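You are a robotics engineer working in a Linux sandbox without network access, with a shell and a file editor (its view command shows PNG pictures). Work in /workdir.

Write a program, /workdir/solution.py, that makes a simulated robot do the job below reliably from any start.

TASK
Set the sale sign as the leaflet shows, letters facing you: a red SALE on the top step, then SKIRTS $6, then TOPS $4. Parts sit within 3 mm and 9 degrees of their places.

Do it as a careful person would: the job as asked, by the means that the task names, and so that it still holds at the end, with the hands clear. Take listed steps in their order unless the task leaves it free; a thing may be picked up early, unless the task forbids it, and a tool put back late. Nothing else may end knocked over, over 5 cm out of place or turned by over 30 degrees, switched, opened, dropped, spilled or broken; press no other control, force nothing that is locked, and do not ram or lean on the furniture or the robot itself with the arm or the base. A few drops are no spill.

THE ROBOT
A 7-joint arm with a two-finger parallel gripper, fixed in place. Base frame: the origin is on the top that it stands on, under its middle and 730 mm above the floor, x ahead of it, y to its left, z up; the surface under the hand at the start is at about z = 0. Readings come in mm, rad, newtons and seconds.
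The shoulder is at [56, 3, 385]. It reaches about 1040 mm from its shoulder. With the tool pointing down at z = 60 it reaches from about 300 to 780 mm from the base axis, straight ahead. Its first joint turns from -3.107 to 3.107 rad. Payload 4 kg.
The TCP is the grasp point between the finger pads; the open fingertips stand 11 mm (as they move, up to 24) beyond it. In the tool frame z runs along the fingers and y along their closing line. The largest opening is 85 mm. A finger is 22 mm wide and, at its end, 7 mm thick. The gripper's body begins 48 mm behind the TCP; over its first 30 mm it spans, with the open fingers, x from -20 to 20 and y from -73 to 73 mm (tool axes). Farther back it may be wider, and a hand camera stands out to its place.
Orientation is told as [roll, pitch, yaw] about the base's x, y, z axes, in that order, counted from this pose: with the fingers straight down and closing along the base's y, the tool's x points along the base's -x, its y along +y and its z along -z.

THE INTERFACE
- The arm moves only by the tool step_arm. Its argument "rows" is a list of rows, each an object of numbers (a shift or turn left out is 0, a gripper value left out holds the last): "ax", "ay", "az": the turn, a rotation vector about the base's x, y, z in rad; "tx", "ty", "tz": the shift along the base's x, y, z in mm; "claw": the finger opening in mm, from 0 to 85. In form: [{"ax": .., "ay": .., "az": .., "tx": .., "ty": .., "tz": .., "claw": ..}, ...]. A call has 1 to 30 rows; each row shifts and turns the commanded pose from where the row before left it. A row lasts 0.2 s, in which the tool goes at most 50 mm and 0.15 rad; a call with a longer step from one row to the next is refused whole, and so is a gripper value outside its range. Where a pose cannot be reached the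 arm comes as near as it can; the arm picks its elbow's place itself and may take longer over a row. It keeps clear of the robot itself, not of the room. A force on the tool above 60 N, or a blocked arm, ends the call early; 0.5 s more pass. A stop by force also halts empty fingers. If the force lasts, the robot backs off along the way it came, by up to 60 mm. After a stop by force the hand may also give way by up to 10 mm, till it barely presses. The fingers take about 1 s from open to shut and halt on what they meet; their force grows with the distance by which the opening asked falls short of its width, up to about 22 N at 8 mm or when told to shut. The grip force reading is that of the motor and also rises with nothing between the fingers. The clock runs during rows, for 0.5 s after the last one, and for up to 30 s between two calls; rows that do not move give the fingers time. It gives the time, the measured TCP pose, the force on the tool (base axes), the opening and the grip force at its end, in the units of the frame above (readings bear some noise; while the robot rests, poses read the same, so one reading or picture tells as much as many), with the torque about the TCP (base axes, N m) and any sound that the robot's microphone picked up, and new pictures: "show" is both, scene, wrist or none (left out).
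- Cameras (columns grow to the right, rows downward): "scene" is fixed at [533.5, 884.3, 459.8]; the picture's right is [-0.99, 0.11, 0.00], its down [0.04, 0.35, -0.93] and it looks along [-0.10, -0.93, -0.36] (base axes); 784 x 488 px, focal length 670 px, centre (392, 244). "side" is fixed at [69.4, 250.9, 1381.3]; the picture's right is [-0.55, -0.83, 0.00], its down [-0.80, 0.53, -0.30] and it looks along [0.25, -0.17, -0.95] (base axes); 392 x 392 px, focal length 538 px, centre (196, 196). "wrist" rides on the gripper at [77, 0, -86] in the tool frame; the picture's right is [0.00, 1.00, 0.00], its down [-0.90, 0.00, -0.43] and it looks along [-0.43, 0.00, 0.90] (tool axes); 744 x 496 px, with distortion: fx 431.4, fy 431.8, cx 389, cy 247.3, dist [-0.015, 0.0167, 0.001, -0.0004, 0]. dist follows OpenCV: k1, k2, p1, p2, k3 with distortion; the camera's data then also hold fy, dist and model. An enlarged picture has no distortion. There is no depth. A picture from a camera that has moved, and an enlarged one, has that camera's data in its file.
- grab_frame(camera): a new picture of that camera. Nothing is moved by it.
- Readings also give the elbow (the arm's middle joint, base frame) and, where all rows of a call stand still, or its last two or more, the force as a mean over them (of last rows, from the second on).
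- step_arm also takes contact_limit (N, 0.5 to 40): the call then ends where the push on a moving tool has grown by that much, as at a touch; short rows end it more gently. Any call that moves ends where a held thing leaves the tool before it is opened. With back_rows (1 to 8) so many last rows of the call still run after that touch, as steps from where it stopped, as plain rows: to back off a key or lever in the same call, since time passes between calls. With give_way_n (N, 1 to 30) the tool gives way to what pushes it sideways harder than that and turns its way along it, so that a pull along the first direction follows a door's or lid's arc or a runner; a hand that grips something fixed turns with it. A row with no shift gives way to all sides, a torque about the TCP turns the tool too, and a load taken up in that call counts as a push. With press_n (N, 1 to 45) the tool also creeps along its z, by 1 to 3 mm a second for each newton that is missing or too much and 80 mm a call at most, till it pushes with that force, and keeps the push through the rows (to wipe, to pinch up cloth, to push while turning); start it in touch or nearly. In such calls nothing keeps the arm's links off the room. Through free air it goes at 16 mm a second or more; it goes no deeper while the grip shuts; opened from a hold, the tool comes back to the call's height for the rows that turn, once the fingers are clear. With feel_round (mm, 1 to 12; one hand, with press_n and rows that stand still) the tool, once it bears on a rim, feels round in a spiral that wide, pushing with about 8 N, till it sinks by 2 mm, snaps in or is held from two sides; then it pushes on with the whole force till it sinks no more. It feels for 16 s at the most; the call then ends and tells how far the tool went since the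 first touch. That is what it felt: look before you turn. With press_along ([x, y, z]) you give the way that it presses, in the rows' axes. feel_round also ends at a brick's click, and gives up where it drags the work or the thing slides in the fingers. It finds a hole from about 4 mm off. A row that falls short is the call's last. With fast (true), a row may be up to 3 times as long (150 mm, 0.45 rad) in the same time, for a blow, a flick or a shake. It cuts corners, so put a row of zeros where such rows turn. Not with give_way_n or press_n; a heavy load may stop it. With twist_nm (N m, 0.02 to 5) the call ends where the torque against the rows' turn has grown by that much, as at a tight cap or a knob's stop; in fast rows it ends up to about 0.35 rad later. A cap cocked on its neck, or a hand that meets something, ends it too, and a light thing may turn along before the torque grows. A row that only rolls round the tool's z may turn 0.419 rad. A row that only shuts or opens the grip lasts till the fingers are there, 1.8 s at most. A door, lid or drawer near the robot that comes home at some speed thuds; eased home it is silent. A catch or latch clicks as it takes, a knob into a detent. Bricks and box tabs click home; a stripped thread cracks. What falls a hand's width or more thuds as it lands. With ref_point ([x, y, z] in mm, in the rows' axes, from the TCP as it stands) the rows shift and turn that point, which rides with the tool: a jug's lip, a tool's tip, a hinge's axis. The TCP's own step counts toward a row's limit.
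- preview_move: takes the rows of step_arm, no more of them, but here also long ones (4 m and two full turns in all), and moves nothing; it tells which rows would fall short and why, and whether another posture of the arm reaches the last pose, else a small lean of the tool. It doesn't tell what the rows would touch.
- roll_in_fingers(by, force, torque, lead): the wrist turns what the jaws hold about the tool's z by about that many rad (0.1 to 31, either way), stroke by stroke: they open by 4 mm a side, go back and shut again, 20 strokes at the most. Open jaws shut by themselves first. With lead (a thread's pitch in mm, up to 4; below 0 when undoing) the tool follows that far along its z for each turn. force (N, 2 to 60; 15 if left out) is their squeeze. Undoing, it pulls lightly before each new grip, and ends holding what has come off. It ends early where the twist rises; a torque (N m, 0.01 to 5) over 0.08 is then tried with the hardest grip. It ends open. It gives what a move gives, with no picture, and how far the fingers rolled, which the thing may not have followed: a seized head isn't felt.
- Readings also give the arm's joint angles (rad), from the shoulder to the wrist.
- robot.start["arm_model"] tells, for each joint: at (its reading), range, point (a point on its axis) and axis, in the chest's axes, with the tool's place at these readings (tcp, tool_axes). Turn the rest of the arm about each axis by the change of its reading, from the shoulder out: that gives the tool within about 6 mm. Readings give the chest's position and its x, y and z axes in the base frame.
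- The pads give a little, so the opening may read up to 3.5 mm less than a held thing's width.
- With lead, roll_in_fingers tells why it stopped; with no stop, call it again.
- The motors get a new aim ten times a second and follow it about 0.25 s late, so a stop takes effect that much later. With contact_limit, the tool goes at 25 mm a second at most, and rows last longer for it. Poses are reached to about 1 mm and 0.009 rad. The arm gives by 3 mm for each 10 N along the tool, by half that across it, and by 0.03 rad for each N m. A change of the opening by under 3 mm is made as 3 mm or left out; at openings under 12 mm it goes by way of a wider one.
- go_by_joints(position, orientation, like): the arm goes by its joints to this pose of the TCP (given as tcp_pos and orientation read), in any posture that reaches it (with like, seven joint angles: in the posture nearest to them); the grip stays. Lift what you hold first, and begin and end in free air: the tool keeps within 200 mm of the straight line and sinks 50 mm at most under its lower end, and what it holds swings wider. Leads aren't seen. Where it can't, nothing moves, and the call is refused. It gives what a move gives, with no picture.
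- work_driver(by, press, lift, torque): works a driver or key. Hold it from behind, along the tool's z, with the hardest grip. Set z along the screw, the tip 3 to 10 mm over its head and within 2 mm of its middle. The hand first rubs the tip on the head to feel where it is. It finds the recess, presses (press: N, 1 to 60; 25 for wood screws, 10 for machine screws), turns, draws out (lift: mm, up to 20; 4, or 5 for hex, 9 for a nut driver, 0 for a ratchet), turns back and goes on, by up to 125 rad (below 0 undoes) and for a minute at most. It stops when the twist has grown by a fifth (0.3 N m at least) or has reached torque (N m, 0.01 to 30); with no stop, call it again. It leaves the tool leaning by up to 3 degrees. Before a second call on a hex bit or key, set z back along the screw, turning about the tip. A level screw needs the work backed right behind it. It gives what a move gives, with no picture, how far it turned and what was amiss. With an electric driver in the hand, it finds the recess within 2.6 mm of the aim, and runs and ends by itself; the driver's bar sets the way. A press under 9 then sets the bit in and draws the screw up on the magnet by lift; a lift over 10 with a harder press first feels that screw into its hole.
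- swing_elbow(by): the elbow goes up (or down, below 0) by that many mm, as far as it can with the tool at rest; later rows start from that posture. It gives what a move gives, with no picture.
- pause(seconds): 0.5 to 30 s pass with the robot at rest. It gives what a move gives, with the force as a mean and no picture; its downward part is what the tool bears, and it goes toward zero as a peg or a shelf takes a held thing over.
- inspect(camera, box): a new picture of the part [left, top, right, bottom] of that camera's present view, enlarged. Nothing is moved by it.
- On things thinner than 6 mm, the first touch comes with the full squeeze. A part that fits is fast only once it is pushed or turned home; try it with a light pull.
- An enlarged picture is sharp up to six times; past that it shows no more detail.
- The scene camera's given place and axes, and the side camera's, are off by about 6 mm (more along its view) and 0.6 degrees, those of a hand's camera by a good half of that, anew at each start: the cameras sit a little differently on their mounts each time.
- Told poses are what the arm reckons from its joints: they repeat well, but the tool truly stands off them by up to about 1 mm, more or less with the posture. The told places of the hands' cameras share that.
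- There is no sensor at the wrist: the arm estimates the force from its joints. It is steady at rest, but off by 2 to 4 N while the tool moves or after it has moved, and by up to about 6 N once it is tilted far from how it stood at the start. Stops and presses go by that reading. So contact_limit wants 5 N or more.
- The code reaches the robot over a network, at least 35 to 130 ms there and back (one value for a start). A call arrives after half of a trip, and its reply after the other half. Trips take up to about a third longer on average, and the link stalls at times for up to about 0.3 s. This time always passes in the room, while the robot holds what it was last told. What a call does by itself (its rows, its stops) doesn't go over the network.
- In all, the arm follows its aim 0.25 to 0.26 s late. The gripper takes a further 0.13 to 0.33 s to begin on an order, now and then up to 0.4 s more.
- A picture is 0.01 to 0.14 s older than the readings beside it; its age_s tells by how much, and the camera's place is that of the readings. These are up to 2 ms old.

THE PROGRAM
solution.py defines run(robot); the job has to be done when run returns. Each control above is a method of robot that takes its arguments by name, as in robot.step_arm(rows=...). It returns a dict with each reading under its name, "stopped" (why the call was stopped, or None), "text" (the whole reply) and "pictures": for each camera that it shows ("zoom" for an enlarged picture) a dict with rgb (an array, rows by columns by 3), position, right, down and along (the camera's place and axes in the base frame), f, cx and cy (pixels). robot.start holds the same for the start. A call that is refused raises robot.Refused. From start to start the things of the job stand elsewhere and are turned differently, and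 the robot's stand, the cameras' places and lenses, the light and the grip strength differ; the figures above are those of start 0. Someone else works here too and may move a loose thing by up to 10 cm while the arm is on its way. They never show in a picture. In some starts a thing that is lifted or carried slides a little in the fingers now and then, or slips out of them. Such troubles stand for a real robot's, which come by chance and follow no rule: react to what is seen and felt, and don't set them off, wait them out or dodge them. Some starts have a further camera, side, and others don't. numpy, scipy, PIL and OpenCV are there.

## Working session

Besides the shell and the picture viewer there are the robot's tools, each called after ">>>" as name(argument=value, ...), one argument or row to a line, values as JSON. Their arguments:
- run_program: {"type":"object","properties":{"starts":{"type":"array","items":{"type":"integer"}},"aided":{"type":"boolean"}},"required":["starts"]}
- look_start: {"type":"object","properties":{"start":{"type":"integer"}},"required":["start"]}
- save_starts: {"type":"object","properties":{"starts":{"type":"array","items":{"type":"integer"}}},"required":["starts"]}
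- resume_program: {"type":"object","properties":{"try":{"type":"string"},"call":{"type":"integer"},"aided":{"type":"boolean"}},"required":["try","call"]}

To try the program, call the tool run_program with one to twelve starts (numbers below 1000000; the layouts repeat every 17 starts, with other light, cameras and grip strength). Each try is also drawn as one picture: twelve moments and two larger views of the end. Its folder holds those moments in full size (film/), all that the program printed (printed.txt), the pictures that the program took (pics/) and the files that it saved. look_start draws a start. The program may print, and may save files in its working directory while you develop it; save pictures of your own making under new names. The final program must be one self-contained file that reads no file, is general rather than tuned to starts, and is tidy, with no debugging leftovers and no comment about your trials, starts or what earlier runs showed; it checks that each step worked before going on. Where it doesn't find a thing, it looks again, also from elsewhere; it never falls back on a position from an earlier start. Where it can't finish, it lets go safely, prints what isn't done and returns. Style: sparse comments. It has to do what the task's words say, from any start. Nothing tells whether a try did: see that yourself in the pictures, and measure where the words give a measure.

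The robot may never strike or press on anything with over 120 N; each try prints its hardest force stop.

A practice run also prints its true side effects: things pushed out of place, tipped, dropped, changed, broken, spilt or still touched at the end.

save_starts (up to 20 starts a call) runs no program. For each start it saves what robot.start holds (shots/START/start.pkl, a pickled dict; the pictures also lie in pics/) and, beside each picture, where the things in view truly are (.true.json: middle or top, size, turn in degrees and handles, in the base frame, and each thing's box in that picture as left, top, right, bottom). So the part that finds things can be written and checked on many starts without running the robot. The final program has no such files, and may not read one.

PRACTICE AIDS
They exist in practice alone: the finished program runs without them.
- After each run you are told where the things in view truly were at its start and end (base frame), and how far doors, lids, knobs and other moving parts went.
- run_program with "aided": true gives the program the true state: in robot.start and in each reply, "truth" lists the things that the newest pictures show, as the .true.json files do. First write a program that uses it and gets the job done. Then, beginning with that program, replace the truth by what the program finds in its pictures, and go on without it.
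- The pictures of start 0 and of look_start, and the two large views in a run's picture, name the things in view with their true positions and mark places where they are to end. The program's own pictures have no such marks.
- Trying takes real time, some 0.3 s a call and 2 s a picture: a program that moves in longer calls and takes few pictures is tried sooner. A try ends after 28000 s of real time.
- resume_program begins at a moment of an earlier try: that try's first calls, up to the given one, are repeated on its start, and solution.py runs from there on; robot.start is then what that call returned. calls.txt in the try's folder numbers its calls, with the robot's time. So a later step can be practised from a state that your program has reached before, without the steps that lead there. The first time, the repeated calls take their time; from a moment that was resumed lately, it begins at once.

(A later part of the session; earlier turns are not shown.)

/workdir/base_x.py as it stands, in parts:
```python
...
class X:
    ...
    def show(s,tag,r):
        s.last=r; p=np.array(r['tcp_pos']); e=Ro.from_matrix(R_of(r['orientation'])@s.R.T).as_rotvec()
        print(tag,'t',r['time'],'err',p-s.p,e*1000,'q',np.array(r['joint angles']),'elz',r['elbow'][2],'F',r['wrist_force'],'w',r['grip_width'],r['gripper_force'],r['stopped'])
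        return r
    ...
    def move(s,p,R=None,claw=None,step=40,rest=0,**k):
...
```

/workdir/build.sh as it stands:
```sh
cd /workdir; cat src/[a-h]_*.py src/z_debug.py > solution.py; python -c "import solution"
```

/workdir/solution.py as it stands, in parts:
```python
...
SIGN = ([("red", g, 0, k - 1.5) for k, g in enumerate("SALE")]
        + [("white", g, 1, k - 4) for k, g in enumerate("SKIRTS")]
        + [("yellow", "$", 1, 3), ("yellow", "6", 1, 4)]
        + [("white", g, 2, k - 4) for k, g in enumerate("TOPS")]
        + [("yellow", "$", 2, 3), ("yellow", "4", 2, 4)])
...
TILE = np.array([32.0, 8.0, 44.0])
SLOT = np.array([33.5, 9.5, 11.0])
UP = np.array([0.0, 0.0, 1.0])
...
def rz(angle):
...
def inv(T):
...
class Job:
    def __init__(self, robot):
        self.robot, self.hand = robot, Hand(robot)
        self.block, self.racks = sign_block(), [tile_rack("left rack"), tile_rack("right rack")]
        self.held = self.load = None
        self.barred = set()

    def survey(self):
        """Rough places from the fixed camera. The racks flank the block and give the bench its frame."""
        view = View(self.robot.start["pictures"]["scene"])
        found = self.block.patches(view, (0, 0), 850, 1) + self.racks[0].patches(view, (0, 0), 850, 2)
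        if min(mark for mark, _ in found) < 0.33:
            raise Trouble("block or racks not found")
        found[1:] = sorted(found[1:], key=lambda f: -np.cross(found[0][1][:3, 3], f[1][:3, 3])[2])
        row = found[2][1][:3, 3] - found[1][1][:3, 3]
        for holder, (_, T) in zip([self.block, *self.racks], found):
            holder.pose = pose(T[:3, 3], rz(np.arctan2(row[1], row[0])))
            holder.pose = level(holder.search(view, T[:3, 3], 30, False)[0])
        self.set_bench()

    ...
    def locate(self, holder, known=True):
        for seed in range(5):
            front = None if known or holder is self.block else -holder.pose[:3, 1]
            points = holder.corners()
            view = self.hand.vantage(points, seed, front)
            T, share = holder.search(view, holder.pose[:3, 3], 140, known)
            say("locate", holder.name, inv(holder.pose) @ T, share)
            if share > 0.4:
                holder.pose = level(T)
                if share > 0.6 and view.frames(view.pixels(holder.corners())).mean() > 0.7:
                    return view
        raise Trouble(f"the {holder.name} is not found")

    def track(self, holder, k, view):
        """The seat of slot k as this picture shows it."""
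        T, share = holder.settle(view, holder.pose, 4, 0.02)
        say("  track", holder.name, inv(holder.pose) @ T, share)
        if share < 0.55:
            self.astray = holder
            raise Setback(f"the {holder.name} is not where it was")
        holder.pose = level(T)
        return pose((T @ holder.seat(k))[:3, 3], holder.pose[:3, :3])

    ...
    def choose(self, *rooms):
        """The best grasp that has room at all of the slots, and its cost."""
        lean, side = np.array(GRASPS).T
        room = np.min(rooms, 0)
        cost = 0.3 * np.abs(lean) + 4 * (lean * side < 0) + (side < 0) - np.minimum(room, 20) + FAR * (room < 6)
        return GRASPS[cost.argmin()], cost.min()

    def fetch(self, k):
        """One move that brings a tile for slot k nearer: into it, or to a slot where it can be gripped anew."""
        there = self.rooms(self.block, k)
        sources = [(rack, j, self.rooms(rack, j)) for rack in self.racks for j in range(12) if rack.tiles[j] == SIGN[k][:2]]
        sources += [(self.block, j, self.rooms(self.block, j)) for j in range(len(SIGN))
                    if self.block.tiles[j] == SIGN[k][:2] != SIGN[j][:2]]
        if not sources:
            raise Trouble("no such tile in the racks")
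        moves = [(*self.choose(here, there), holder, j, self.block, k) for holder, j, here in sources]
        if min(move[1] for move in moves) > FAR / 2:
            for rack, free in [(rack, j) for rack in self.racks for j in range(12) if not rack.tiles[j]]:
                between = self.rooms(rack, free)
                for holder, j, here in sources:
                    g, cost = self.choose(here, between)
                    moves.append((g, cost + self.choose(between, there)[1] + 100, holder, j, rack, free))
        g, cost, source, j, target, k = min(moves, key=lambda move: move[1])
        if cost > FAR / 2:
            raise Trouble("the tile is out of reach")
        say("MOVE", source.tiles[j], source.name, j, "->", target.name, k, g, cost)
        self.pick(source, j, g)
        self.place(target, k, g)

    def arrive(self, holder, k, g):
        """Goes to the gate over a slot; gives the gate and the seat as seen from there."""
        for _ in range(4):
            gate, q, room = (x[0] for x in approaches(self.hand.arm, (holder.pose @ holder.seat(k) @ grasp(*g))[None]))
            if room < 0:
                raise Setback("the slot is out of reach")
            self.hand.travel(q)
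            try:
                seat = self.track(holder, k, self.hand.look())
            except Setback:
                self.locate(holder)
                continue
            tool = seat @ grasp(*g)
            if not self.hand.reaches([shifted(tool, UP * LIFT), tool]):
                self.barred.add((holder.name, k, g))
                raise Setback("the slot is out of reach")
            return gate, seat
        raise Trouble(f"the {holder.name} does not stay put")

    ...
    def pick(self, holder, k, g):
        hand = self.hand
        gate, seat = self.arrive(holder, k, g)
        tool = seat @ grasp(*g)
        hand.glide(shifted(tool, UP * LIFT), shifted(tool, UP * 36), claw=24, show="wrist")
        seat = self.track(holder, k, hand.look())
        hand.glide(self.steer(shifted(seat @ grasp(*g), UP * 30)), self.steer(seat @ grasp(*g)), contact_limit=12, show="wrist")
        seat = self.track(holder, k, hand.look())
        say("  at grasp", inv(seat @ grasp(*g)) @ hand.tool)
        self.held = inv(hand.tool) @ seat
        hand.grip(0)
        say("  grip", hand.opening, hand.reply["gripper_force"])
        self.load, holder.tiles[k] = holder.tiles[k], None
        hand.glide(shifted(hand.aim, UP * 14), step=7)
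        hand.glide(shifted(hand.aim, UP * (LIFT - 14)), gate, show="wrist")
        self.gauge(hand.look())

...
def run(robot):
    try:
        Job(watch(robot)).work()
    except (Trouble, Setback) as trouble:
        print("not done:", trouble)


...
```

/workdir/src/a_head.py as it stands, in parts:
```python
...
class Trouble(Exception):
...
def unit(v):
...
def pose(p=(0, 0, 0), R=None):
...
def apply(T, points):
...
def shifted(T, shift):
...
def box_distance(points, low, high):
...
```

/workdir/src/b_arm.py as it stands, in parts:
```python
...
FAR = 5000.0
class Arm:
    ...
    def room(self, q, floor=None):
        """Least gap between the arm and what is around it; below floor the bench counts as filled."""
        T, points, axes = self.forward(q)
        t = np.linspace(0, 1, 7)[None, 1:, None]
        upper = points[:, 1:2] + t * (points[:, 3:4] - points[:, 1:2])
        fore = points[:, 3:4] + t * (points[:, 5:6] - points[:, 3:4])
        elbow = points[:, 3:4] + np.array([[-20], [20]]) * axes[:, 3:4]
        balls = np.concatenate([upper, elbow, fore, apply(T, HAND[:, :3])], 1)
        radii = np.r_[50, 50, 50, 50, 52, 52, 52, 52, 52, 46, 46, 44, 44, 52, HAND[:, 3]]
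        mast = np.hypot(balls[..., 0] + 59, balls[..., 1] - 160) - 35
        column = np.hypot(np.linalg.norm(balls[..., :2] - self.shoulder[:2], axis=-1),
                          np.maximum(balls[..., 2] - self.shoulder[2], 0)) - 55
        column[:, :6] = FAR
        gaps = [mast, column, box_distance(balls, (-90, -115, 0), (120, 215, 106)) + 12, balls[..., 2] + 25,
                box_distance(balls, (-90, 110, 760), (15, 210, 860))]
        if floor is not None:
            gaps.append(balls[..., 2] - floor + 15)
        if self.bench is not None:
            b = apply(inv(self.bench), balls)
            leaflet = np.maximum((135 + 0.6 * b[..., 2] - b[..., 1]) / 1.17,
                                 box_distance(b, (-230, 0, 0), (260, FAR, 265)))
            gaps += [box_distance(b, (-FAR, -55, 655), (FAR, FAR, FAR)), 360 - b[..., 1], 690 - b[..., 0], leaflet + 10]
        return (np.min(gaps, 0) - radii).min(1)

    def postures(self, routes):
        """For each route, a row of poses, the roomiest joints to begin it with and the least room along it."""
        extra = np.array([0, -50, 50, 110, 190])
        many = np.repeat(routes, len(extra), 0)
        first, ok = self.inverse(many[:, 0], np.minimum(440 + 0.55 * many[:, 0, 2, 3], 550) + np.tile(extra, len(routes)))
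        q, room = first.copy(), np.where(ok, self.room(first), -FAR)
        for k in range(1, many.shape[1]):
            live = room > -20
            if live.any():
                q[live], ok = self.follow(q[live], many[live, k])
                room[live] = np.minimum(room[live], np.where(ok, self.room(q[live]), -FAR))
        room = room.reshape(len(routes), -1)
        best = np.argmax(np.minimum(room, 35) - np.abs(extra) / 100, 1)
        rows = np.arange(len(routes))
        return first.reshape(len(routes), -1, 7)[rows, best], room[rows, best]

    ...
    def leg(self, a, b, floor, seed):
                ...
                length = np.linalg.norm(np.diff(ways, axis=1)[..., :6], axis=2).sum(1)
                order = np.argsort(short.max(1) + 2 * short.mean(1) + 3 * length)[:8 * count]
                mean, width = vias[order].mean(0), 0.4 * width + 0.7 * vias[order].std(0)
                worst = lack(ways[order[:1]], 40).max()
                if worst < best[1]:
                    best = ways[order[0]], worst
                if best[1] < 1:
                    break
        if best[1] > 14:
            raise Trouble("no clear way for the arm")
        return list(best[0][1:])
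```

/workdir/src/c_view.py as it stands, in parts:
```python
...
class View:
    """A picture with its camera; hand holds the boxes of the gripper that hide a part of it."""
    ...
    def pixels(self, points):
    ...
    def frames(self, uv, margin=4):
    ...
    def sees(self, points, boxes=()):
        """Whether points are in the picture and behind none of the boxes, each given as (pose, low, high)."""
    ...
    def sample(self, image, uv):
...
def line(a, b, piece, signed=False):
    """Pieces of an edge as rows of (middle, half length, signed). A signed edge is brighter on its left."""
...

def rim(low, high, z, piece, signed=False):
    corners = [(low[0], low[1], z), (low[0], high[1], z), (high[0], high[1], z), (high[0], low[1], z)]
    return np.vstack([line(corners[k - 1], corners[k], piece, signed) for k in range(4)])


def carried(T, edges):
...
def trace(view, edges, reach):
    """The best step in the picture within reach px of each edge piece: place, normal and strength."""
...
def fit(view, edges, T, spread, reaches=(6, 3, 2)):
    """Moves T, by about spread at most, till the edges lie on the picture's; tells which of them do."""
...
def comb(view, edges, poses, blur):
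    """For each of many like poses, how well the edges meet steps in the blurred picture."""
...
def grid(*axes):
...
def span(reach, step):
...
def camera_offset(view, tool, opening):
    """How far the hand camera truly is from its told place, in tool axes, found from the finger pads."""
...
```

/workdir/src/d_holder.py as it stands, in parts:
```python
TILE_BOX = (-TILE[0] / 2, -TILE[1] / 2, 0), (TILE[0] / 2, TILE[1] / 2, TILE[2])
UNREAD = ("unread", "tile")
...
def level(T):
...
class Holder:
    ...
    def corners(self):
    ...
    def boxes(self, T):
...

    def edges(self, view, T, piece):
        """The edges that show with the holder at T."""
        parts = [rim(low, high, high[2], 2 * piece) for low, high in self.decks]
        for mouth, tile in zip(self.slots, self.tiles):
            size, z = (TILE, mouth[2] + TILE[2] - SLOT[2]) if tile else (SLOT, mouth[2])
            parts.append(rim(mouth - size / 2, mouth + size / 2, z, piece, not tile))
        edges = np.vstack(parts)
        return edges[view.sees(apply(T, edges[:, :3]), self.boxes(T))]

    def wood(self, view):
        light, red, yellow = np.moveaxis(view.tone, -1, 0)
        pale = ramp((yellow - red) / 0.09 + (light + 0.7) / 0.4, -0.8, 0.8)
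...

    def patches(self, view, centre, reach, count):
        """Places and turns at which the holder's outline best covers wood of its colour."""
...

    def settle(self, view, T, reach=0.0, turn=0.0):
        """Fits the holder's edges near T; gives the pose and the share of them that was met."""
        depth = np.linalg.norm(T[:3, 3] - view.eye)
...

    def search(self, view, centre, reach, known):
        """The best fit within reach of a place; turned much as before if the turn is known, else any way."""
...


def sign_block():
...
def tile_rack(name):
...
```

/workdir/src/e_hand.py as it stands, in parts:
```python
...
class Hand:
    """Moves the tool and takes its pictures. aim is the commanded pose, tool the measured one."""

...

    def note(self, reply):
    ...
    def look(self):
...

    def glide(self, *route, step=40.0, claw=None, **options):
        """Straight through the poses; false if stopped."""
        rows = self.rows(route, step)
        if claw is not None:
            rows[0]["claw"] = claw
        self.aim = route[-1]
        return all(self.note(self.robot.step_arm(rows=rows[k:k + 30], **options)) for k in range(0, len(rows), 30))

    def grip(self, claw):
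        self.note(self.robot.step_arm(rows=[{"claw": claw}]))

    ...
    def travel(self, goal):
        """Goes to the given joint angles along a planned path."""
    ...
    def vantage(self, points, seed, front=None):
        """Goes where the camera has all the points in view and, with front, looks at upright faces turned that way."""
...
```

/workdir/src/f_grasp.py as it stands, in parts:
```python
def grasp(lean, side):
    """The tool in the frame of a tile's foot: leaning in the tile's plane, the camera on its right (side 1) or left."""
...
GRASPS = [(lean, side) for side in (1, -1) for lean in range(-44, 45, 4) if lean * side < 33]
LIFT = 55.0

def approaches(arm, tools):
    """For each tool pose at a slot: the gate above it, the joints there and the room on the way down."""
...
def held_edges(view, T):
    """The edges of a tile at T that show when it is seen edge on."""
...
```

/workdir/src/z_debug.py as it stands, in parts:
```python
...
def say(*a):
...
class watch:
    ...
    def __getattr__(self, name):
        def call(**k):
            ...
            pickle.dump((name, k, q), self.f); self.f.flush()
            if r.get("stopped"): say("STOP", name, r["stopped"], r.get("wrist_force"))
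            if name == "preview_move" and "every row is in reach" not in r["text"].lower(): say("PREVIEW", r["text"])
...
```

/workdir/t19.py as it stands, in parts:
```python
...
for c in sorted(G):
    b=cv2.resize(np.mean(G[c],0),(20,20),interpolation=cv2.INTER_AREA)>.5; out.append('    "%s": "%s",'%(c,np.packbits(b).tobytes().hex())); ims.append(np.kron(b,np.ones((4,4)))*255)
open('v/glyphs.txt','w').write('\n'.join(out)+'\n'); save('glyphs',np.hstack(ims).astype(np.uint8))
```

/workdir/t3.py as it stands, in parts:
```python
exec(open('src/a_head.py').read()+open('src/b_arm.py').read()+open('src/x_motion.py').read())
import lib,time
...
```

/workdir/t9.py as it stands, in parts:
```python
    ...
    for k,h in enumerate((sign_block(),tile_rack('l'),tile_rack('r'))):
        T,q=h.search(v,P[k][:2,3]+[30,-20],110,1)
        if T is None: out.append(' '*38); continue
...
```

View /workdir/v/glyphs.png

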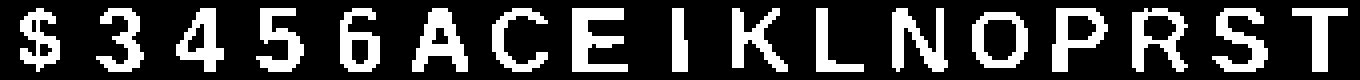

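```bash
cd /workdir; sed -i 's/interpolation=cv2.INTER_AREA)>.5;/interpolation=cv2.INTER_AREA)[1:-1,2:-2]>.45;/' t19.py; python t19.py >/dev/null
python - <<'E'
s=open('src/d_holder.py').read()
glyphs=open('v/glyphs.txt').read()
open('src/d_glyph.py','w').write('''

# The tiles' typeface: 18 rows of 16 cells, each 1.4 mm square, centred 29.3 mm above the foot.
GLYPHS = {
'''+glyphs+'''}


def stencil(code):
    cells = np.unpackbits(np.frombuffer(bytes.fromhex(code), np.uint8)).reshape(18, 16).astype(np.float32)
    return cv2.GaussianBlur(np.pad(np.kron(cells, np.ones((2, 2), np.float32)), ((0, 0), (2, 2))), (0, 0), 1.1)


STENCILS = {glyph: stencil(code) for glyph, code in GLYPHS.items()}


def colour_of(view, points):
    _, red, yellow = np.median(view.sample(view.tone, view.pixels(points)[None])[0], 0)
    return "red" if red > 0.55 else "yellow" if yellow > 0.42 else "white"


def read_face(view, T):
    """The tile whose foot is at T as (colour, glyph), and how well its face matches that glyph."""
    colour = colour_of(view, apply(T, grid(span(10, 2), span(2, 1), [TILE[2]])))
    face = grid(29.3 - span(14.7, 0.7), span(14.7, 0.7), [-TILE[1] / 2])[:, [1, 2, 0]]
    side = int(len(face) ** 0.5)
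    ink = view.sample(view.rgb, view.pixels(apply(T, face)).reshape(side, side, 2))[..., 1] * (1 if colour == "red" else -1)
    mark, glyph = max((cv2.matchTemplate(ink, shape, cv2.TM_CCOEFF_NORMED).max(), g) for g, shape in STENCILS.items())
    return (colour, glyph), mark
''')
old=s[s.index('    def edges('):s.index('    def wood(')]
new='''    def slot_edges(self, k, filled):
        mouth = self.slots[k]
        size, z = (TILE, mouth[2] + TILE[2] - SLOT[2]) if filled else (SLOT, mouth[2])
        return rim(mouth - size / 2, mouth + size / 2, z, (8, 4), not filled)

    def edges(self, view, T):
        """The edges that show with the holder at T."""
        edges = np.vstack([rim(low, high, high[2], (16, 10)) for low, high in self.decks]
                          + [self.slot_edges(k, tile) for k, tile in enumerate(self.tiles)])
        return edges[view.sees(apply(T, edges[:, :3]), self.boxes(T))]

    def shows(self, view, T, k, filled):
        """The share of the edges of a tile's top, or of an empty slot, that the picture has at slot k."""
        edges = carried(T, self.slot_edges(k, filled))
        edges = edges[view.frames(view.pixels(edges[:, :3])) & view.sees(edges[:, :3] + 2 * unit(view.eye - edges[:, :3]))]
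        if len(edges) < 4:
            return 0.0
        play = 1 + 1.2 * view.focal[0] / np.linalg.norm(edges[0, :3] - view.eye)
        return np.mean(trace(view, edges, play)[2] > 0.035)

'''
s=s.replace(old,new)
old=s[s.index('    def settle('):s.index('    def search(')]
new='''    def settle(self, view, T, reach, turn):
        """Fits the holder's edges near T; gives the pose and the share of them met, along or across it."""
        edges = self.edges(view, T)
        if len(edges) < 12:
            return T, 0.0
        if reach:
            step = max(1.0, reach / 8)
            x, y, yaw = grid(span(reach, step), span(reach, step), span(turn, step / self.high[0])).T
            poses = T @ pose(np.c_[x, y, 0 * x], rz(yaw))
            blur = max(1.0, 0.5 * step * view.focal[0] / np.linalg.norm(T[:3, 3] - view.eye))
            T = poses[comb(view, edges[::1 + len(edges) // 250], poses, blur).argmax()]
        spread = (20, 20, 1.5 if view.hand else 12, 0.006, 0.006, 0.1) if reach else (1.5, 1.5, 1, 0.003, 0.003, 0.005)
        for reaches in ((6, 4), (3, 2)):
            edges = self.edges(view, T)
            T, good = fit(view, edges, T, spread, reaches)
        lengthwise = edges[:, 3] != 0
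        return T, min((good[part].sum() + 1) / (part.sum() + 2) for part in (lengthwise, ~lengthwise))

'''
s=s.replace(old,new)
open('src/d_holder.py','w').write(s)
s=open('src/c_view.py').read()
s=s.replace("line(corners[k - 1], corners[k], piece, signed) for k in range(4)","line(corners[k - 1], corners[k], pieces[k % 2], signed) for k in range(4)").replace("def rim(low, high, z, piece,","def rim(low, high, z, pieces,")
open('src/c_view.py','w').write(s)
s=open('src/b_arm.py').read()
s=s.replace("box_distance(b, (-FAR, -55, 655), (FAR, FAR, FAR))","box_distance(b, (-FAR, -65, 635), (FAR, FAR, FAR))")
s=s.replace("extra = np.array([0, -50, 50, 110, 190])","extra = np.array([0, -45, 45, 100, 180])").replace("np.minimum(440 + 0.55 * many[:, 0, 2, 3], 550)","np.minimum(430 + 0.55 * many[:, 0, 2, 3], 525)").replace("np.minimum(room, 35) - np.abs(extra) / 100","np.minimum(room, 25) - np.abs(extra) / 50")
s=s.replace("if best[1] > 14:","if best[1] > 10:")
open('src/b_arm.py','w').write(s)
s=open('src/e_hand.py').read()
old=s[s.index('    def glide('):s.index('    def grip(')]
new='''    def glide(self, *route, step=40.0, claw=None, **options):
        """Straight through the poses; false if stopped."""
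        rows = self.rows(route, step)
        if claw is not None:
            rows[0]["claw"] = claw
        self.aim = route[-1]
        return all(self.note(self.robot.step_arm(rows=rows[k:k + 30], **options)) for k in range(0, len(rows), 30))

'''
s=s.replace(old,new)
open('src/e_hand.py','w').write(s)
E
cat > src/g_job.py <<'E'


class Setback(Exception):
    """Something that another go may mend."""


class Job:
    def __init__(self, robot):
        self.robot, self.hand = robot, Hand(robot)
        self.block, self.racks = sign_block(), [tile_rack("left rack"), tile_rack("right rack")]
        self.load = self.held = self.style = None
        self.way_out, self.barred = [], set()

    def survey(self):
        """Rough places from the fixed camera. The racks flank the block and give the bench its frame."""
        view = View(self.robot.start["pictures"]["scene"])
        found = self.block.patches(view, (0, 0), 850, 1) + self.racks[0].patches(view, (0, 0), 850, 2)
        if min(mark for mark, _ in found) < 0.33:
            raise Trouble("block or racks not found")
        found[1:] = sorted(found[1:], key=lambda f: -np.cross(found[0][1][:3, 3], f[1][:3, 3])[2])
        row = found[2][1][:3, 3] - found[1][1][:3, 3]
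        for holder, (_, T) in zip([self.block, *self.racks], found):
            holder.pose = pose(T[:3, 3], rz(np.arctan2(row[1], row[0])))
            holder.pose = level(holder.search(view, T[:3, 3], 30, holder is not self.block)[0])
        left, right = (rack.pose[:3, 3] for rack in self.racks)
        self.hand.arm.bench = pose((left + right) / 2, rz(np.arctan2(*(right - left)[1::-1])))

    def calibrate(self):
        view = self.hand.look()
        self.hand.offset, share = camera_offset(view, self.hand.tool, self.hand.opening)
        say("offset", self.hand.offset, share)

    def locate(self, holder, known=True, facing=False, first=0):
        """Finds a holder with the hand camera, from the front if asked; gives the picture and the pose in it."""
        for seed in range(first, first + 5):
            view = self.hand.vantage(holder.corners(), seed, -holder.pose[:3, 1] if facing else None)
            T, share = holder.search(view, holder.pose[:3, 3], 140, known)
            say("locate", holder.name, inv(holder.pose) @ T, share)
            if share > 0.35:
                holder.pose = level(T)
                if share > 0.55 and view.frames(view.pixels(holder.corners())).mean() > 0.7:
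                    return view, T
        raise Trouble(f"the {holder.name} is not found")

    def read_rack(self, rack):
        for attempt in range(6):
            view, T = self.locate(rack, attempt > 0, True, attempt)
            for k in range(12):
                if rack.tiles[k] == UNREAD:
                    tile, mark = read_face(view, T @ rack.seat(k))
                    say("  read", k, tile, mark, rack.shows(view, T, k, True), rack.shows(view, T, k, False))
                    if mark > 0.8:
                        rack.tiles[k] = tile
                    elif rack.shows(view, T, k, False) > 0.3 + rack.shows(view, T, k, True):
                        rack.tiles[k] = None
            if UNREAD not in rack.tiles:
                return
            if all(tile in (None, UNREAD) for tile in rack.tiles):
                rack.pose, rack.tiles = rack.pose @ pose(R=rz(np.pi)), rack.tiles[::-1]

    def track(self, holder, k, view, near=False):
        """The seat of slot k as this picture shows it."""
        T, share = holder.settle(view, holder.pose, 0 if near else 4, 0.012)
        say("  track", holder.name, inv(holder.pose) @ T, share)
        if share < (0.35 if near else 0.5):
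            raise Setback(f"the {holder.name} is not where it was")
        seat = pose((T @ holder.seat(k))[:3, 3], level(T)[:3, :3])
        holder.pose = level(seat @ inv(holder.seat(k)))
        return seat

    def rooms(self, holder, k):
        tools = holder.pose @ holder.seat(k) @ np.array([grasp(*g) for g in GRASPS])
        barred = [(holder.name, k, g) in self.barred for g in GRASPS]
        return np.where(barred, -FAR, approaches(self.hand.arm, tools)[2])

    def choose(self, *rooms):
        """The best grasp that has room at all of the slots, and its cost."""
        lean, side = np.array(GRASPS).T
        room = np.min(rooms, 0)
        cost = 0.3 * np.abs(lean) + 4 * (lean * side < 0) + (side < 0) - np.minimum(room, 18) + FAR * (room < 6)
        return GRASPS[cost.argmin()], cost.min()

    def free_slots(self):
        return [(rack, j) for rack in self.racks for j in range(12) if not rack.tiles[j]]

    def take(self, k):
        """Picks up a tile for slot k with a grasp that reaches it, or else a slot where it can be gripped anew."""
        there = self.rooms(self.block, k)
        sources = [(rack, j, self.rooms(rack, j)) for rack in self.racks for j in range(12) if rack.tiles[j] == SIGN[k][:2]]
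        if not sources:
            raise Trouble("no such tile in the racks")
        moves = [(*self.choose(here, there), rack, j) for rack, j, here in sources]
        if min(move[1] for move in moves) > FAR / 2:
            for between in [self.rooms(*slot) for slot in self.free_slots()]:
                for rack, j, here in sources:
                    g, cost = self.choose(here, between)
                    moves.append((g, cost + self.choose(between, there)[1], rack, j))
        g, cost, rack, j = min(moves, key=lambda move: move[1])
        if cost > FAR / 2:
            raise Trouble("the tile is out of reach")
        say("TAKE", rack.tiles[j], rack.name, j, "for", k, g, cost)
        self.pick(rack, j, g)

    def bring(self, k):
        """Stands the held tile in slot k or, if this grasp does not reach that, in a rack on the way."""
        there, g = self.rooms(self.block, k), GRASPS.index(self.style)
        if there[g] > 0 and self.load == SIGN[k][:2]:
            return self.place(self.block, k)
        slots = [(self.rooms(*slot), slot) for slot in self.free_slots()]
        slots = [(self.choose(room, there)[1] - min(room[g], 18), slot) for room, slot in slots if room[g] > 0]
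        if not slots:
            raise Trouble("no slot in reach for the tile")
        self.place(*min(slots, key=lambda s: s[0])[1])

    def arrive(self, holder, k, g):
        """Goes to the gate over a slot; gives the seat as seen from there."""
        for _ in range(4):
            gate, q, room = (x[0] for x in approaches(self.hand.arm, (holder.pose @ holder.seat(k) @ grasp(*g))[None]))
            if room < 0:
                raise Setback("the slot is out of reach")
            self.hand.travel(q)
            view = self.hand.look()
            if self.load:
                self.gauge(view)
            try:
                seat = self.track(holder, k, view)
            except Setback:
                self.locate(holder)
                continue
            lift = shifted(seat @ grasp(*g), UP * LIFT)
            if not self.hand.reaches([lift, seat @ grasp(*g)]):
                self.barred.add((holder.name, k, g))
                raise Setback("the slot is out of reach")
            self.way_out = [lift, gate]
            return seat
        raise Trouble(f"the {holder.name} does not stay put")

    def rise(self, **options):
        """Straight up out of the tiles, then back to the gate."""
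        if self.way_out:
            (lift, gate), self.way_out = self.way_out, []
            self.hand.glide(shifted(self.hand.aim, UP * max(lift[2, 3] - self.hand.aim[2, 3], 0)), gate, **options)

    def pick(self, holder, k, g):
        hand = self.hand
        tool = self.arrive(holder, k, g) @ grasp(*g)
        hand.glide(shifted(tool, UP * LIFT), shifted(tool, UP * 36), claw=AJAR, show="wrist")
        seat = self.track(holder, k, hand.look(), True)
        tool = seat @ grasp(*g)
        if not hand.glide(shifted(tool, UP * 30), tool, contact_limit=12, show="wrist"):
            raise Setback("the fingers met something")
        hand.look()
        self.held = inv(hand.tool) @ seat
        say("  at grasp", inv(tool) @ hand.tool)
        self.held = pose(self.held[:3, 3] * (1, 0, 1), grasp(*g)[:3, :3].T)
        hand.grip(0)
        say("  grip", hand.opening, hand.reply["gripper_force"])
        if not 4 < hand.opening < 11:
            hand.grip(AJAR)
            raise Setback("the fingers missed the tile")
        self.load, self.style, holder.tiles[k] = holder.tiles[k], g, None
        hand.glide(shifted(hand.aim, UP * 14), step=7)
        self.rise(show="wrist")
        self.gauge(hand.look())

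    def gauge(self, view):
        """Where the held tile truly is; it then hides a part of the view."""
        if self.hand.opening < 4:
            self.load = None
            raise Trouble("the tile slipped out")
        T = self.hand.tool @ self.held
        edges = held_edges(view, T)
        F, good = fit(view, edges, T, (1.5, 0.5, 0.4, 0.002, 0.015, 0.002), (6, 4, 2))
        say("  gauge", inv(T) @ F, good[:9].astype(int), good.mean(), self.hand.opening)
        view.hand.append((F, *TILE_BOX))
        return F

    def place(self, holder, k):
        hand = self.hand
        seat = self.arrive(holder, k, self.style)
        say("PLACE", self.load, holder.name, k)
        tool = seat @ grasp(*self.style)
        tool = shifted(tool, seat[:3, 3] - (tool @ self.held)[:3, 3])
        hand.glide(shifted(tool, UP * LIFT), shifted(tool, UP * 16), show="wrist")
        trim = np.zeros(3)
        for dither in (0, 0, 0, 0.8, -0.8, 1.6, -1.6, 0, 2.4, -2.4):
            view = hand.look()
            tile = self.gauge(view)
            seat = self.track(holder, k, view, True)
            goal = pose(hand.tool[:3, 3] + seat[:3, 3] - tile[:3, 3] + dither * seat[:3, 0], tool[:3, :3])
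            say("  tile", inv(seat) @ tile)
            if hand.aim[2, 3] < goal[2, 3] + 14:
                hand.glide(shifted(hand.aim, UP * (goal[2, 3] + 16 - hand.aim[2, 3])))
            free = hand.glide(shifted(goal, trim + UP * 14), shifted(goal, trim + UP * 0.8), step=2.5, contact_limit=7,
                              show="wrist")
            short = hand.tool[:3, 3] - goal[:3, 3]
            say("  insert", free, seat[:3, :3].T @ short, hand.reply["wrist_force"])
            if short[2] < 5:
                break
            trim = 0.5 * (trim - short * (1, 1, 0))
        else:
            raise Setback("the tile does not go in")
        self.gauge(hand.look())
        hand.grip(AJAR)
        holder.tiles[k], self.load = self.load, None
        self.rise(show="wrist")
        view = hand.look()
        T, share = holder.settle(view, holder.pose, 0, 0)
        say("  check", share, holder.shows(view, T, k, True), holder.shows(view, T, k, False))

    def fill(self, k):
        for _ in range(12):
            if self.block.tiles[k] == SIGN[k][:2]:
                return
            try:
                self.bring(k) if self.load else self.take(k)
            except Setback as setback:
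                say("SETBACK", setback)
                self.rise()
        raise Trouble("too many setbacks")

    def proofread(self):
        view, T = self.locate(self.block, True, True)
        for k in range(len(SIGN)):
            say("  proof", SIGN[k][:2], *read_face(view, T @ self.block.seat(k)))

    def work(self):
        self.survey()
        self.calibrate()
        self.hand.grip(AJAR)
        for rack in self.racks:
            self.read_rack(rack)
        self.locate(self.block, False)
        for k in range(len(SIGN)):
            self.fill(k)
        self.proofread()


def run(robot):
    try:
        Job(watch(robot)).work()
    except (Trouble, Setback) as trouble:
        print("not done:", trouble)
E
sed -i 's/^LIFT = 55.0/LIFT = 55.0\nAJAR = 24.0/' src/f_grasp.py; sh build.sh; python t11.py 0 1 2 6 9 16 2>&1 | grep -v '^  '; sed -i 's/,7)/)/' t9.py; sed -i 's/h.search(v,P\[k\]\[:2,3\]+\[30,-20\],110,1)/(setattr(h,"pose",P[k]),h.search(v,P[k][:2,3]+[30,-20],110,False))[1]/' t9.py; python t9.py | cut -c1-130 | tail -19
```

```text
0 S:32+ A:12+ L:4+ E:0+ S:0+ K:0+ I:0+ R:0+ T:0+ S:0+ $:-12- 6:-16- T:16+ O:-32- P:0+ S:0+ $:-16- 4:NO(-23) 2.7
1 S:16+ A:0+ L:0+ E:0+ S:0+ K:0+ I:0+ R:0+ T:0+ S:0+ $:0+ 6:0+ T:0- O:24+ P:0+ S:0- $:0+ 4:8+ 3.5
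2 S:8+ A:0+ L:0+ E:0+ S:0+ K:0+ I:0+ R:0+ T:0+ S:0+ $:0+ 6:0+ T:0+ O:16+ P:0+ S:0+ $:0+ 4:0+ 2.8
6 S:4+ A:0+ L:0+ E:0+ S:0+ K:0+ I:0+ R:0+ T:0+ S:0+ $:0+ 6:0+ T:0+ O:12+ P:0+ S:0+ $:0+ 4:-4- 3.0
9 S:8+ A:0+ L:0+ E:0+ S:0+ K:0+ I:0+ R:0+ T:0+ S:0+ $:0+ 6:0+ T:0+ O:16+ P:0+ S:0+ $:0+ 4:0+ 2.7
16 S:4+ A:0+ L:0+ E:0+ S:0+ K:0+ I:0+ R:0+ T:0+ S:0+ $:0+ 6:0+ T:0+ O:12+ P:0+ S:0+ $:0+ 4:0+ 3.0
[-1.75 -2.26  0.13] [ 7.21 11.5   7.98]
 0 0.93 (  0.7  -0.3   0.1   0.4) n280 | 0.92 ( -0.7   1.0   0.0   0.4) n 22 | 0.00 (  0.0   0.0   0.0   0.0) n 17 1.1
 1 0.93 ( -1.3   0.5  -1.4  -0.2) n358 | 0.71 ( -0.4  -0.9  -1.0  -0.5) n 77 | 0.00 (  0.0   0.0   0.0   0.0) n  0 1.5
 2 0.97 (  0.5  -1.3  -0.4  -0.6) n378 | 0.67 ( -0.6 -16.4   0.0  89.7) n 14 | 0.92 ( -0.2  -1.7  -0.1  -0.3) n123 1.3
 3 0.94 ( -0.0   0.3   0.1   0.7) n255 | 0.94 (-43.7  39.7   1.2   0.3) n 57 | 0.00 (  0.0   0.0   0.0   0.0) n  0 1.3
 4 0.33 ( -9.7 -13.1  -0.9  -0.3) n108 | 0.00 (  0.0   0.0   0.0   0.0) n  0 | 0.88 (  1.4  -0.5  -0.6   0.1) n174 1.2
 5 0.95 (  0.8   1.0  -1.2   0.5) n246 | 0.69 (  0.7   1.7   0.4   0.4) n174 | 0.00 (  0.0   0.0   0.0   0.0) n  0 1.5
 6 0.95 ( -0.5   0.5   0.8   0.4) n296 | 0.00 (  0.0   0.0   0.0   0.0) n  0 | 0.91 (  0.8   0.7  -1.0   0.2) n156 1.3
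 7 0.94 (  3.3  -1.2   1.1  -0.1) n329 | 0.70 (  1.0   0.1   2.2   0.4) n100 | 0.00 (  0.0   0.0   0.0   0.0) n  0 1.1
 8 0.95 (  0.2   0.2  -0.9   0.4) n133 | 0.00 (  0.0   0.0   0.0   0.0) n  0 | 0.85 (  1.2  -0.7  -0.7   0.3) n130 1.2
 9 0.99 (  0.6   0.6  -0.7  -0.6) n367 | 0.80 (  4.1   1.3  -0.8  -0.4) n 74 | 0.92 ( -2.7   1.1  -1.4  -0.7) n 50 1.2
10 0.00 (  0.0   0.0   0.0   0.0) n  0 | 0.00 (  0.0   0.0   0.0   0.0) n  0 | 0.00 (  0.0   0.0   0.0   0.0) n 10 0.8
11 0.86 (  1.9  -1.2   0.4   0.0) n201 | 0.80 (  0.2   0.1   0.1   0.2) n 80 | 0.00 (  0.0   0.0   0.0   0.0) n  0 1.4
12 0.92 (  0.3  -1.8  -0.5   0.1) n378 | 0.67 ( -5.5  -5.0   0.2 -89.5) n 16 | 0.96 (  1.8  -1.2  -0.1   0.3) n118 1.3
13 0.93 ( -1.0   2.1   0.4   0.0) n305 | 0.36 (  7.3 -65.8   0.5  65.7) n 28 | 0.00 (  0.0   0.0   0.0   0.0) n  3 1.1
14 0.80 ( -0.3  -0.5  -0.6   0.1) n172 | 0.00 (  0.0   0.0   0.0   0.0) n  0 | 0.82 ( -0.5   0.0  -0.3   0.1) n181 1.3
15 0.47 ( 23.2  29.1  -0.2  -0.7) n 63 | 0.00 (  0.0   0.0   0.0   0.0) n  0 | 0.00 (  0.0   0.0   0.0   0.0) n  0 1.2
16 0.95 (  1.1  -0.9  -0.4   0.3) n253 | 0.00 (  0.0   0.0   0.0   0.0) n  0 | 0.91 (  2.9  -1.5  -0.6   0.3) n 34 1.1
[-1.1   0.51 -0.18] [7.95 7.82 0.78]
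```

>>> run_program(
  starts=[0,1,2,3],
)

```text
start 0: the program ran to its end; ended at 53 s after 20 calls; force stops 0; side effects: none; picture: runs/010_start0/film.png
truly, at the start (base frame, mm): sign block middle [366.0, 34.0, 28.0], turned -141.0 degrees; letter tile middle [172.0, -149.0, 27.0], turned -135.0 degrees; letter tile middle [213.0, -190.0, 27.0], turned -135.0 degrees; letter tile middle [183.0, -220.0, 27.0], turned -135.0 degrees; letter tile middle [254.0, -231.0, 27.0], turned -135.0 degrees; letter tile middle [679.0, 197.0, 27.0], turned -134.0 degrees; letter tile middle [667.0, 268.0, 27.0], turned -134.0 degrees; letter tile middle [709.0, 228.0, 27.0], turned -134.0 degrees; letter tile middle [566.0, 247.0, 27.0], turned -134.0 degrees; letter tile middle [111.0, -210.0, 27.0], turned -135.0 degrees; letter tile middle [536.0, 216.0, 27.0], turned -134.0 degrees; price tile middle [244.0, -159.0, 27.0], turned -135.0 degrees; price tile middle [578.0, 176.0, 27.0], turned -134.0 degrees; letter tile middle [649.0, 166.0, 27.0], turned -134.0 degrees; letter tile middle [203.0, -118.0, 27.0], turned -135.0 degrees; letter tile middle [224.0, -261.0, 27.0], turned -135.0 degrees
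truly, at the end (base frame, mm): sign block middle [366.0, 34.0, 28.0], turned -141.0 degrees; letter tile middle [172.0, -149.0, 27.0], turned -135.0 degrees; letter tile middle [213.0, -190.0, 27.0], turned -135.0 degrees; letter tile middle [183.0, -220.0, 27.0], turned -135.0 degrees; letter tile middle [254.0, -231.0, 27.0], turned -135.0 degrees; letter tile middle [679.0, 197.0, 27.0], turned -134.0 degrees; letter tile middle [667.0, 268.0, 27.0], turned -134.0 degrees; letter tile middle [709.0, 228.0, 27.0], turned -134.0 degrees; letter tile middle [566.0, 247.0, 27.0], turned -134.0 degrees; letter tile middle [111.0, -210.0, 27.0], turned -135.0 degrees; letter tile middle [536.0, 216.0, 27.0], turned -134.0 degrees; price tile middle [244.0, -159.0, 27.0], turned -135.0 degrees; price tile middle [578.0, 176.0, 27.0], turned -134.0 degrees; letter tile middle [649.0, 166.0, 27.0], turned -134.0 degrees; letter tile middle [203.0, -118.0, 27.0], turned -135.0 degrees; letter tile middle [224.0, -261.0, 27.0], turned -135.0 degrees
not done: no clear way for the arm

start 1: the program ran to its end; ended at 45 s after 27 calls; force stops 0; side effects: none; picture: runs/010_start1/film.png
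truly, at the start (base frame, mm): sign block middle [452.0, 55.0, 28.0], turned 132.0 degrees; letter tile middle [208.0, -184.0, 27.0], turned -135.0 degrees; letter tile middle [249.0, -225.0, 27.0], turned -135.0 degrees; letter tile middle [218.0, -256.0, 27.0], turned -135.0 degrees; letter tile middle [290.0, -266.0, 27.0], turned -135.0 degrees; letter tile middle [723.0, 168.0, 27.0], turned -138.0 degrees; letter tile middle [716.0, 240.0, 27.0], turned -138.0 degrees; letter tile middle [755.0, 197.0, 27.0], turned -138.0 degrees; letter tile middle [613.0, 224.0, 27.0], turned -138.0 degrees; letter tile middle [147.0, -245.0, 27.0], turned -135.0 degrees; letter tile middle [582.0, 195.0, 27.0], turned -138.0 degrees; price tile middle [279.0, -195.0, 27.0], turned -135.0 degrees; price tile middle [621.0, 153.0, 27.0], turned -138.0 degrees; letter tile middle [692.0, 139.0, 27.0], turned -138.0 degrees; letter tile middle [238.0, -154.0, 27.0], turned -135.0 degrees; letter tile middle [259.0, -297.0, 27.0], turned -135.0 degrees
truly, at the end (base frame, mm): sign block middle [452.0, 55.0, 28.0], turned 132.0 degrees; letter tile middle [208.0, -184.0, 27.0], turned -135.0 degrees; letter tile middle [249.0, -225.0, 27.0], turned -135.0 degrees; letter tile middle [218.0, -256.0, 27.0], turned -135.0 degrees; letter tile middle [290.0, -266.0, 27.0], turned -135.0 degrees; letter tile middle [723.0, 168.0, 27.0], turned -138.0 degrees; letter tile middle [716.0, 240.0, 27.0], turned -138.0 degrees; letter tile middle [755.0, 197.0, 27.0], turned -138.0 degrees; letter tile middle [613.0, 224.0, 27.0], turned -138.0 degrees; letter tile middle [147.0, -245.0, 27.0], turned -135.0 degrees; letter tile middle [582.0, 195.0, 27.0], turned -138.0 degrees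; price tile middle [279.0, -195.0, 27.0], turned -135.0 degrees; price tile middle [621.0, 153.0, 27.0], turned -138.0 degrees; letter tile middle [692.0, 139.0, 27.0], turned -138.0 degrees; letter tile middle [238.0, -154.0, 27.0], turned -135.0 degrees; letter tile middle [259.0, -297.0, 27.0], turned -135.0 degrees
not done: no clear way for the arm

start 2: the program ran to its end; ended at 178 s after 113 calls; force stops 0; side effects: none; picture: runs/010_start2/film.png
truly, at the start (base frame, mm): sign block middle [389.0, 143.0, 28.0], turned -90.0 degrees; letter tile middle [273.0, -119.0, 27.0], turned -95.0 degrees; letter tile middle [331.0, -124.0, 27.0], turned -95.0 degrees; letter tile middle [328.0, -166.0, 27.0], turned -95.0 degrees; letter tile middle [389.0, -128.0, 27.0], turned -95.0 degrees; letter tile middle [390.0, 486.0, 27.0], turned -87.0 degrees; letter tile middle [330.0, 525.0, 27.0], turned -87.0 degrees; letter tile middle [388.0, 529.0, 27.0], turned -87.0 degrees; letter tile middle [277.0, 436.0, 27.0], turned -87.0 degrees; letter tile middle [266.0, -205.0, 27.0], turned -95.0 degrees; letter tile middle [279.0, 393.0, 27.0], turned -87.0 degrees; price tile middle [334.0, -81.0, 27.0], turned -95.0 degrees; price tile middle [337.0, 397.0, 27.0], turned -87.0 degrees; letter tile middle [393.0, 443.0, 27.0], turned -87.0 degrees; letter tile middle [277.0, -76.0, 27.0], turned -95.0 degrees; letter tile middle [385.0, -171.0, 27.0], turned -95.0 degrees
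truly, at the end (base frame, mm): sign block middle [389.0, 143.0, 28.0], turned -90.0 degrees; letter tile middle [439.0, 198.0, 67.0], turned -91.0 degrees; letter tile middle [439.0, 162.0, 67.0], turned -91.0 degrees; letter tile middle [439.0, 124.0, 67.0], turned -91.0 degrees; letter tile middle [439.0, 88.0, 67.0], turned -90.0 degrees; letter tile middle [390.0, 485.0, 27.0], turned -87.0 degrees; letter tile middle [390.0, 252.0, 47.0], turned -90.0 degrees; letter tile middle [438.0, 544.0, 5.0], turned 171.0 degrees; letter tile middle [277.0, 436.0, 27.0], turned -87.0 degrees; letter tile middle [266.0, -205.0, 27.0], turned -95.0 degrees; letter tile middle [389.0, 289.0, 47.0], turned -91.0 degrees; price tile middle [334.0, -81.0, 27.0], turned -95.0 degrees; price tile middle [337.0, 397.0, 27.0], turned -87.0 degrees; letter tile middle [393.0, 443.0, 27.0], turned -87.0 degrees; letter tile middle [277.0, -76.0, 27.0], turned -95.0 degrees; letter tile middle [385.0, -171.0, 27.0], turned -95.0 degrees
not done: the tile slipped out

start 3: the program ran to its end; ended at 416 s after 285 calls; force stops 0; side effects: none; picture: runs/010_start3/film.png
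truly, at the start (base frame, mm): sign block middle [369.0, -166.0, 28.0], turned -145.0 degrees; letter tile middle [101.0, -290.0, 27.0], turned -135.0 degrees; letter tile middle [142.0, -331.0, 27.0], turned -135.0 degrees; letter tile middle [112.0, -362.0, 27.0], turned -135.0 degrees; letter tile middle [183.0, -372.0, 27.0], turned -135.0 degrees; letter tile middle [614.0, 54.0, 27.0], turned -133.0 degrees; letter tile middle [601.0, 125.0, 27.0], turned -133.0 degrees; letter tile middle [644.0, 86.0, 27.0], turned -133.0 degrees; letter tile middle [500.0, 102.0, 27.0], turned -133.0 degrees; letter tile middle [41.0, -351.0, 27.0], turned -135.0 degrees; letter tile middle [471.0, 70.0, 27.0], turned -133.0 degrees; price tile middle [173.0, -301.0, 27.0], turned -135.0 degrees; price tile middle [513.0, 31.0, 27.0], turned -133.0 degrees; letter tile middle [585.0, 23.0, 27.0], turned -133.0 degrees; letter tile middle [132.0, -260.0, 27.0], turned -135.0 degrees; letter tile middle [153.0, -403.0, 27.0], turned -135.0 degrees
truly, at the end (base frame, mm): sign block middle [368.0, -166.0, 28.0], turned -145.0 degrees; letter tile middle [443.0, -174.0, 67.0], turned -145.0 degrees; letter tile middle [412.0, -196.0, 67.0], turned -144.0 degrees; letter tile middle [382.0, -218.0, 67.0], turned -144.0 degrees; letter tile middle [351.0, -238.0, 67.0], turned -145.0 degrees; letter tile middle [337.0, -187.0, 47.0], turned -144.0 degrees; letter tile middle [457.0, -102.0, 47.0], turned -144.0 degrees; letter tile middle [427.0, -124.0, 47.0], turned -144.0 degrees; letter tile middle [397.0, -145.0, 47.0], turned -144.0 degrees; letter tile middle [458.0, -40.0, 27.0], turned -144.0 degrees; letter tile middle [488.0, -80.0, 47.0], turned -144.0 degrees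; price tile middle [250.0, -188.0, 27.0], turned -145.0 degrees; price tile middle [249.0, -250.0, 47.0], turned -144.0 degrees; letter tile middle [367.0, -166.0, 47.0], turned -144.0 degrees; letter tile middle [428.0, -61.0, 27.0], turned -144.0 degrees; letter tile middle [398.0, -83.0, 27.0], turned -144.0 degrees
```

```bash
cd /workdir; cat > sm.sh <<'E'
for d in "$@"; do for f in runs/${d}_*/log.txt; do echo "== $f  inserts $(grep -c insert $f) places $(grep -c PLACE $f)"; grep -E "SETBACK|STOP go|STOP.*blocked|STOP.*above|REFUSED|PREVIEW|TEXT|locate|NOTE" $f | cut -c1-190 | head -${N:-14}; tail -1 $f | cut -c1-150; done; done
E
sh sm.sh 010 011 012 013
```

```text
== runs/010_start0/log.txt  inserts 0 places 0
9 34s locate left rack [-23.55 -7.26 0.09 | -0.0 0.1 1.2] 0.85
13 46s locate right rack [-27.37 0.62 0.43 | 0.3 -0.0 0.9] 0.79
13 46s REFUSED go_by_joints it found no way there; nothing moved
14 50s REFUSED go_by_joints it found no way there; nothing moved
15 52s REFUSED go_by_joints it found no way there; nothing moved
16 53s REFUSED go_by_joints it found no way there; nothing moved
16 53s REFUSED go_by_joints it found no way there; nothing moved
== runs/010_start1/log.txt  inserts 0 places 0
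3 9s locate left rack [2.63 -1.69 -0.28 | -0.0 0.1 0.2] 0.47
5 11s locate left rack [-0.17 -0.27 -0.02 | -0.1 0.2 0.0] 0.42
7 15s locate left rack [0.94 -0.73 -1.54 | -0.2 0.0 -0.1] 0.57
9 20s locate left rack [-0.65 0.95 -0.33 | -0.2 0.1 0.1] 0.51
11 24s locate left rack [0.49 -1.13 -1.66 | -0.3 0.0 -0.1] 0.64
13 25s locate left rack [0.38 0.11 -1.74 | -0.3 0.0 0.0] 0.65
15 27s locate left rack [0.01 -0.11 -1.52 | -0.3 0.0 -0.0] 0.63
17 30s locate left rack [-1.12 1.42 -1.26 | -0.3 0.2 0.1] 0.66
19 32s locate left rack [0.07 -0.95 -1.13 | -0.2 0.2 -0.0] 0.57
20 38s REFUSED go_by_joints it found no way there; nothing moved
21 41s REFUSED go_by_joints it found no way there; nothing moved
22 43s REFUSED go_by_joints it found no way there; nothing moved
23 45s REFUSED go_by_joints it found no way there; nothing moved
23 45s REFUSED go_by_joints it found no way there; nothing moved
== runs/010_start2/log.txt  inserts 7 places 6
4 14s locate left rack [-3.00 2.87 -0.33 | -0.0 -0.2 -0.1] 0.56
9 26s locate right rack [-6.14 5.50 0.52 | 0.2 0.1 0.0] 0.90
11 31s locate block [27.02 0.45 -0.39 | -0.1 0.3 -0.2] 0.95
113 178s STOP step_arm stopped in row 4: the held thing left the tool; the commanded pose is now the measured one [-0.3, 0.1, -0.5]
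== runs/010_start3/log.txt  inserts 18 places 18
3 9s locate left rack [-5.04 -6.67 -0.75 | -0.1 0.0 0.1] 0.87
6 19s locate right rack [-3.84 -7.31 0.49 | 0.2 -0.1 0.4] 0.91
9 26s locate block [-3.04 -7.11 0.56 | 0.1 0.1 0.1] 0.96
285 416s locate block [-0.52 1.63 0.55 | 0.1 0.2 0.1] 0.95
285 416s   proof ('yellow', '4') ('yellow', '4') 0.94
== runs/011_*/log.txt  inserts  places 
== runs/012_*/log.txt  inserts  places 
== runs/013_*/log.txt  inserts  places grep: runs/011_*/log.txt: No such file or directory
grep: runs/011_*/log.txt: No such file or directory
grep: runs/011_*/log.txt: No such file or directory
tail: cannot open 'runs/011_*/log.txt' for reading: No such file or directory
grep: runs/012_*/log.txt: No such file or directory
grep: runs/012_*/log.txt: No such file or directory
grep: runs/012_*/log.txt: No such file or directory
tail: cannot open 'runs/012_*/log.txt' for reading: No such file or directory
grep: runs/013_*/log.txt: No such file or directory
grep: runs/013_*/log.txt: No such file or directory
grep: runs/013_*/log.txt: No such file or directory
tail: cannot open 'runs/013_*/log.txt' for reading: No such file or directory
```

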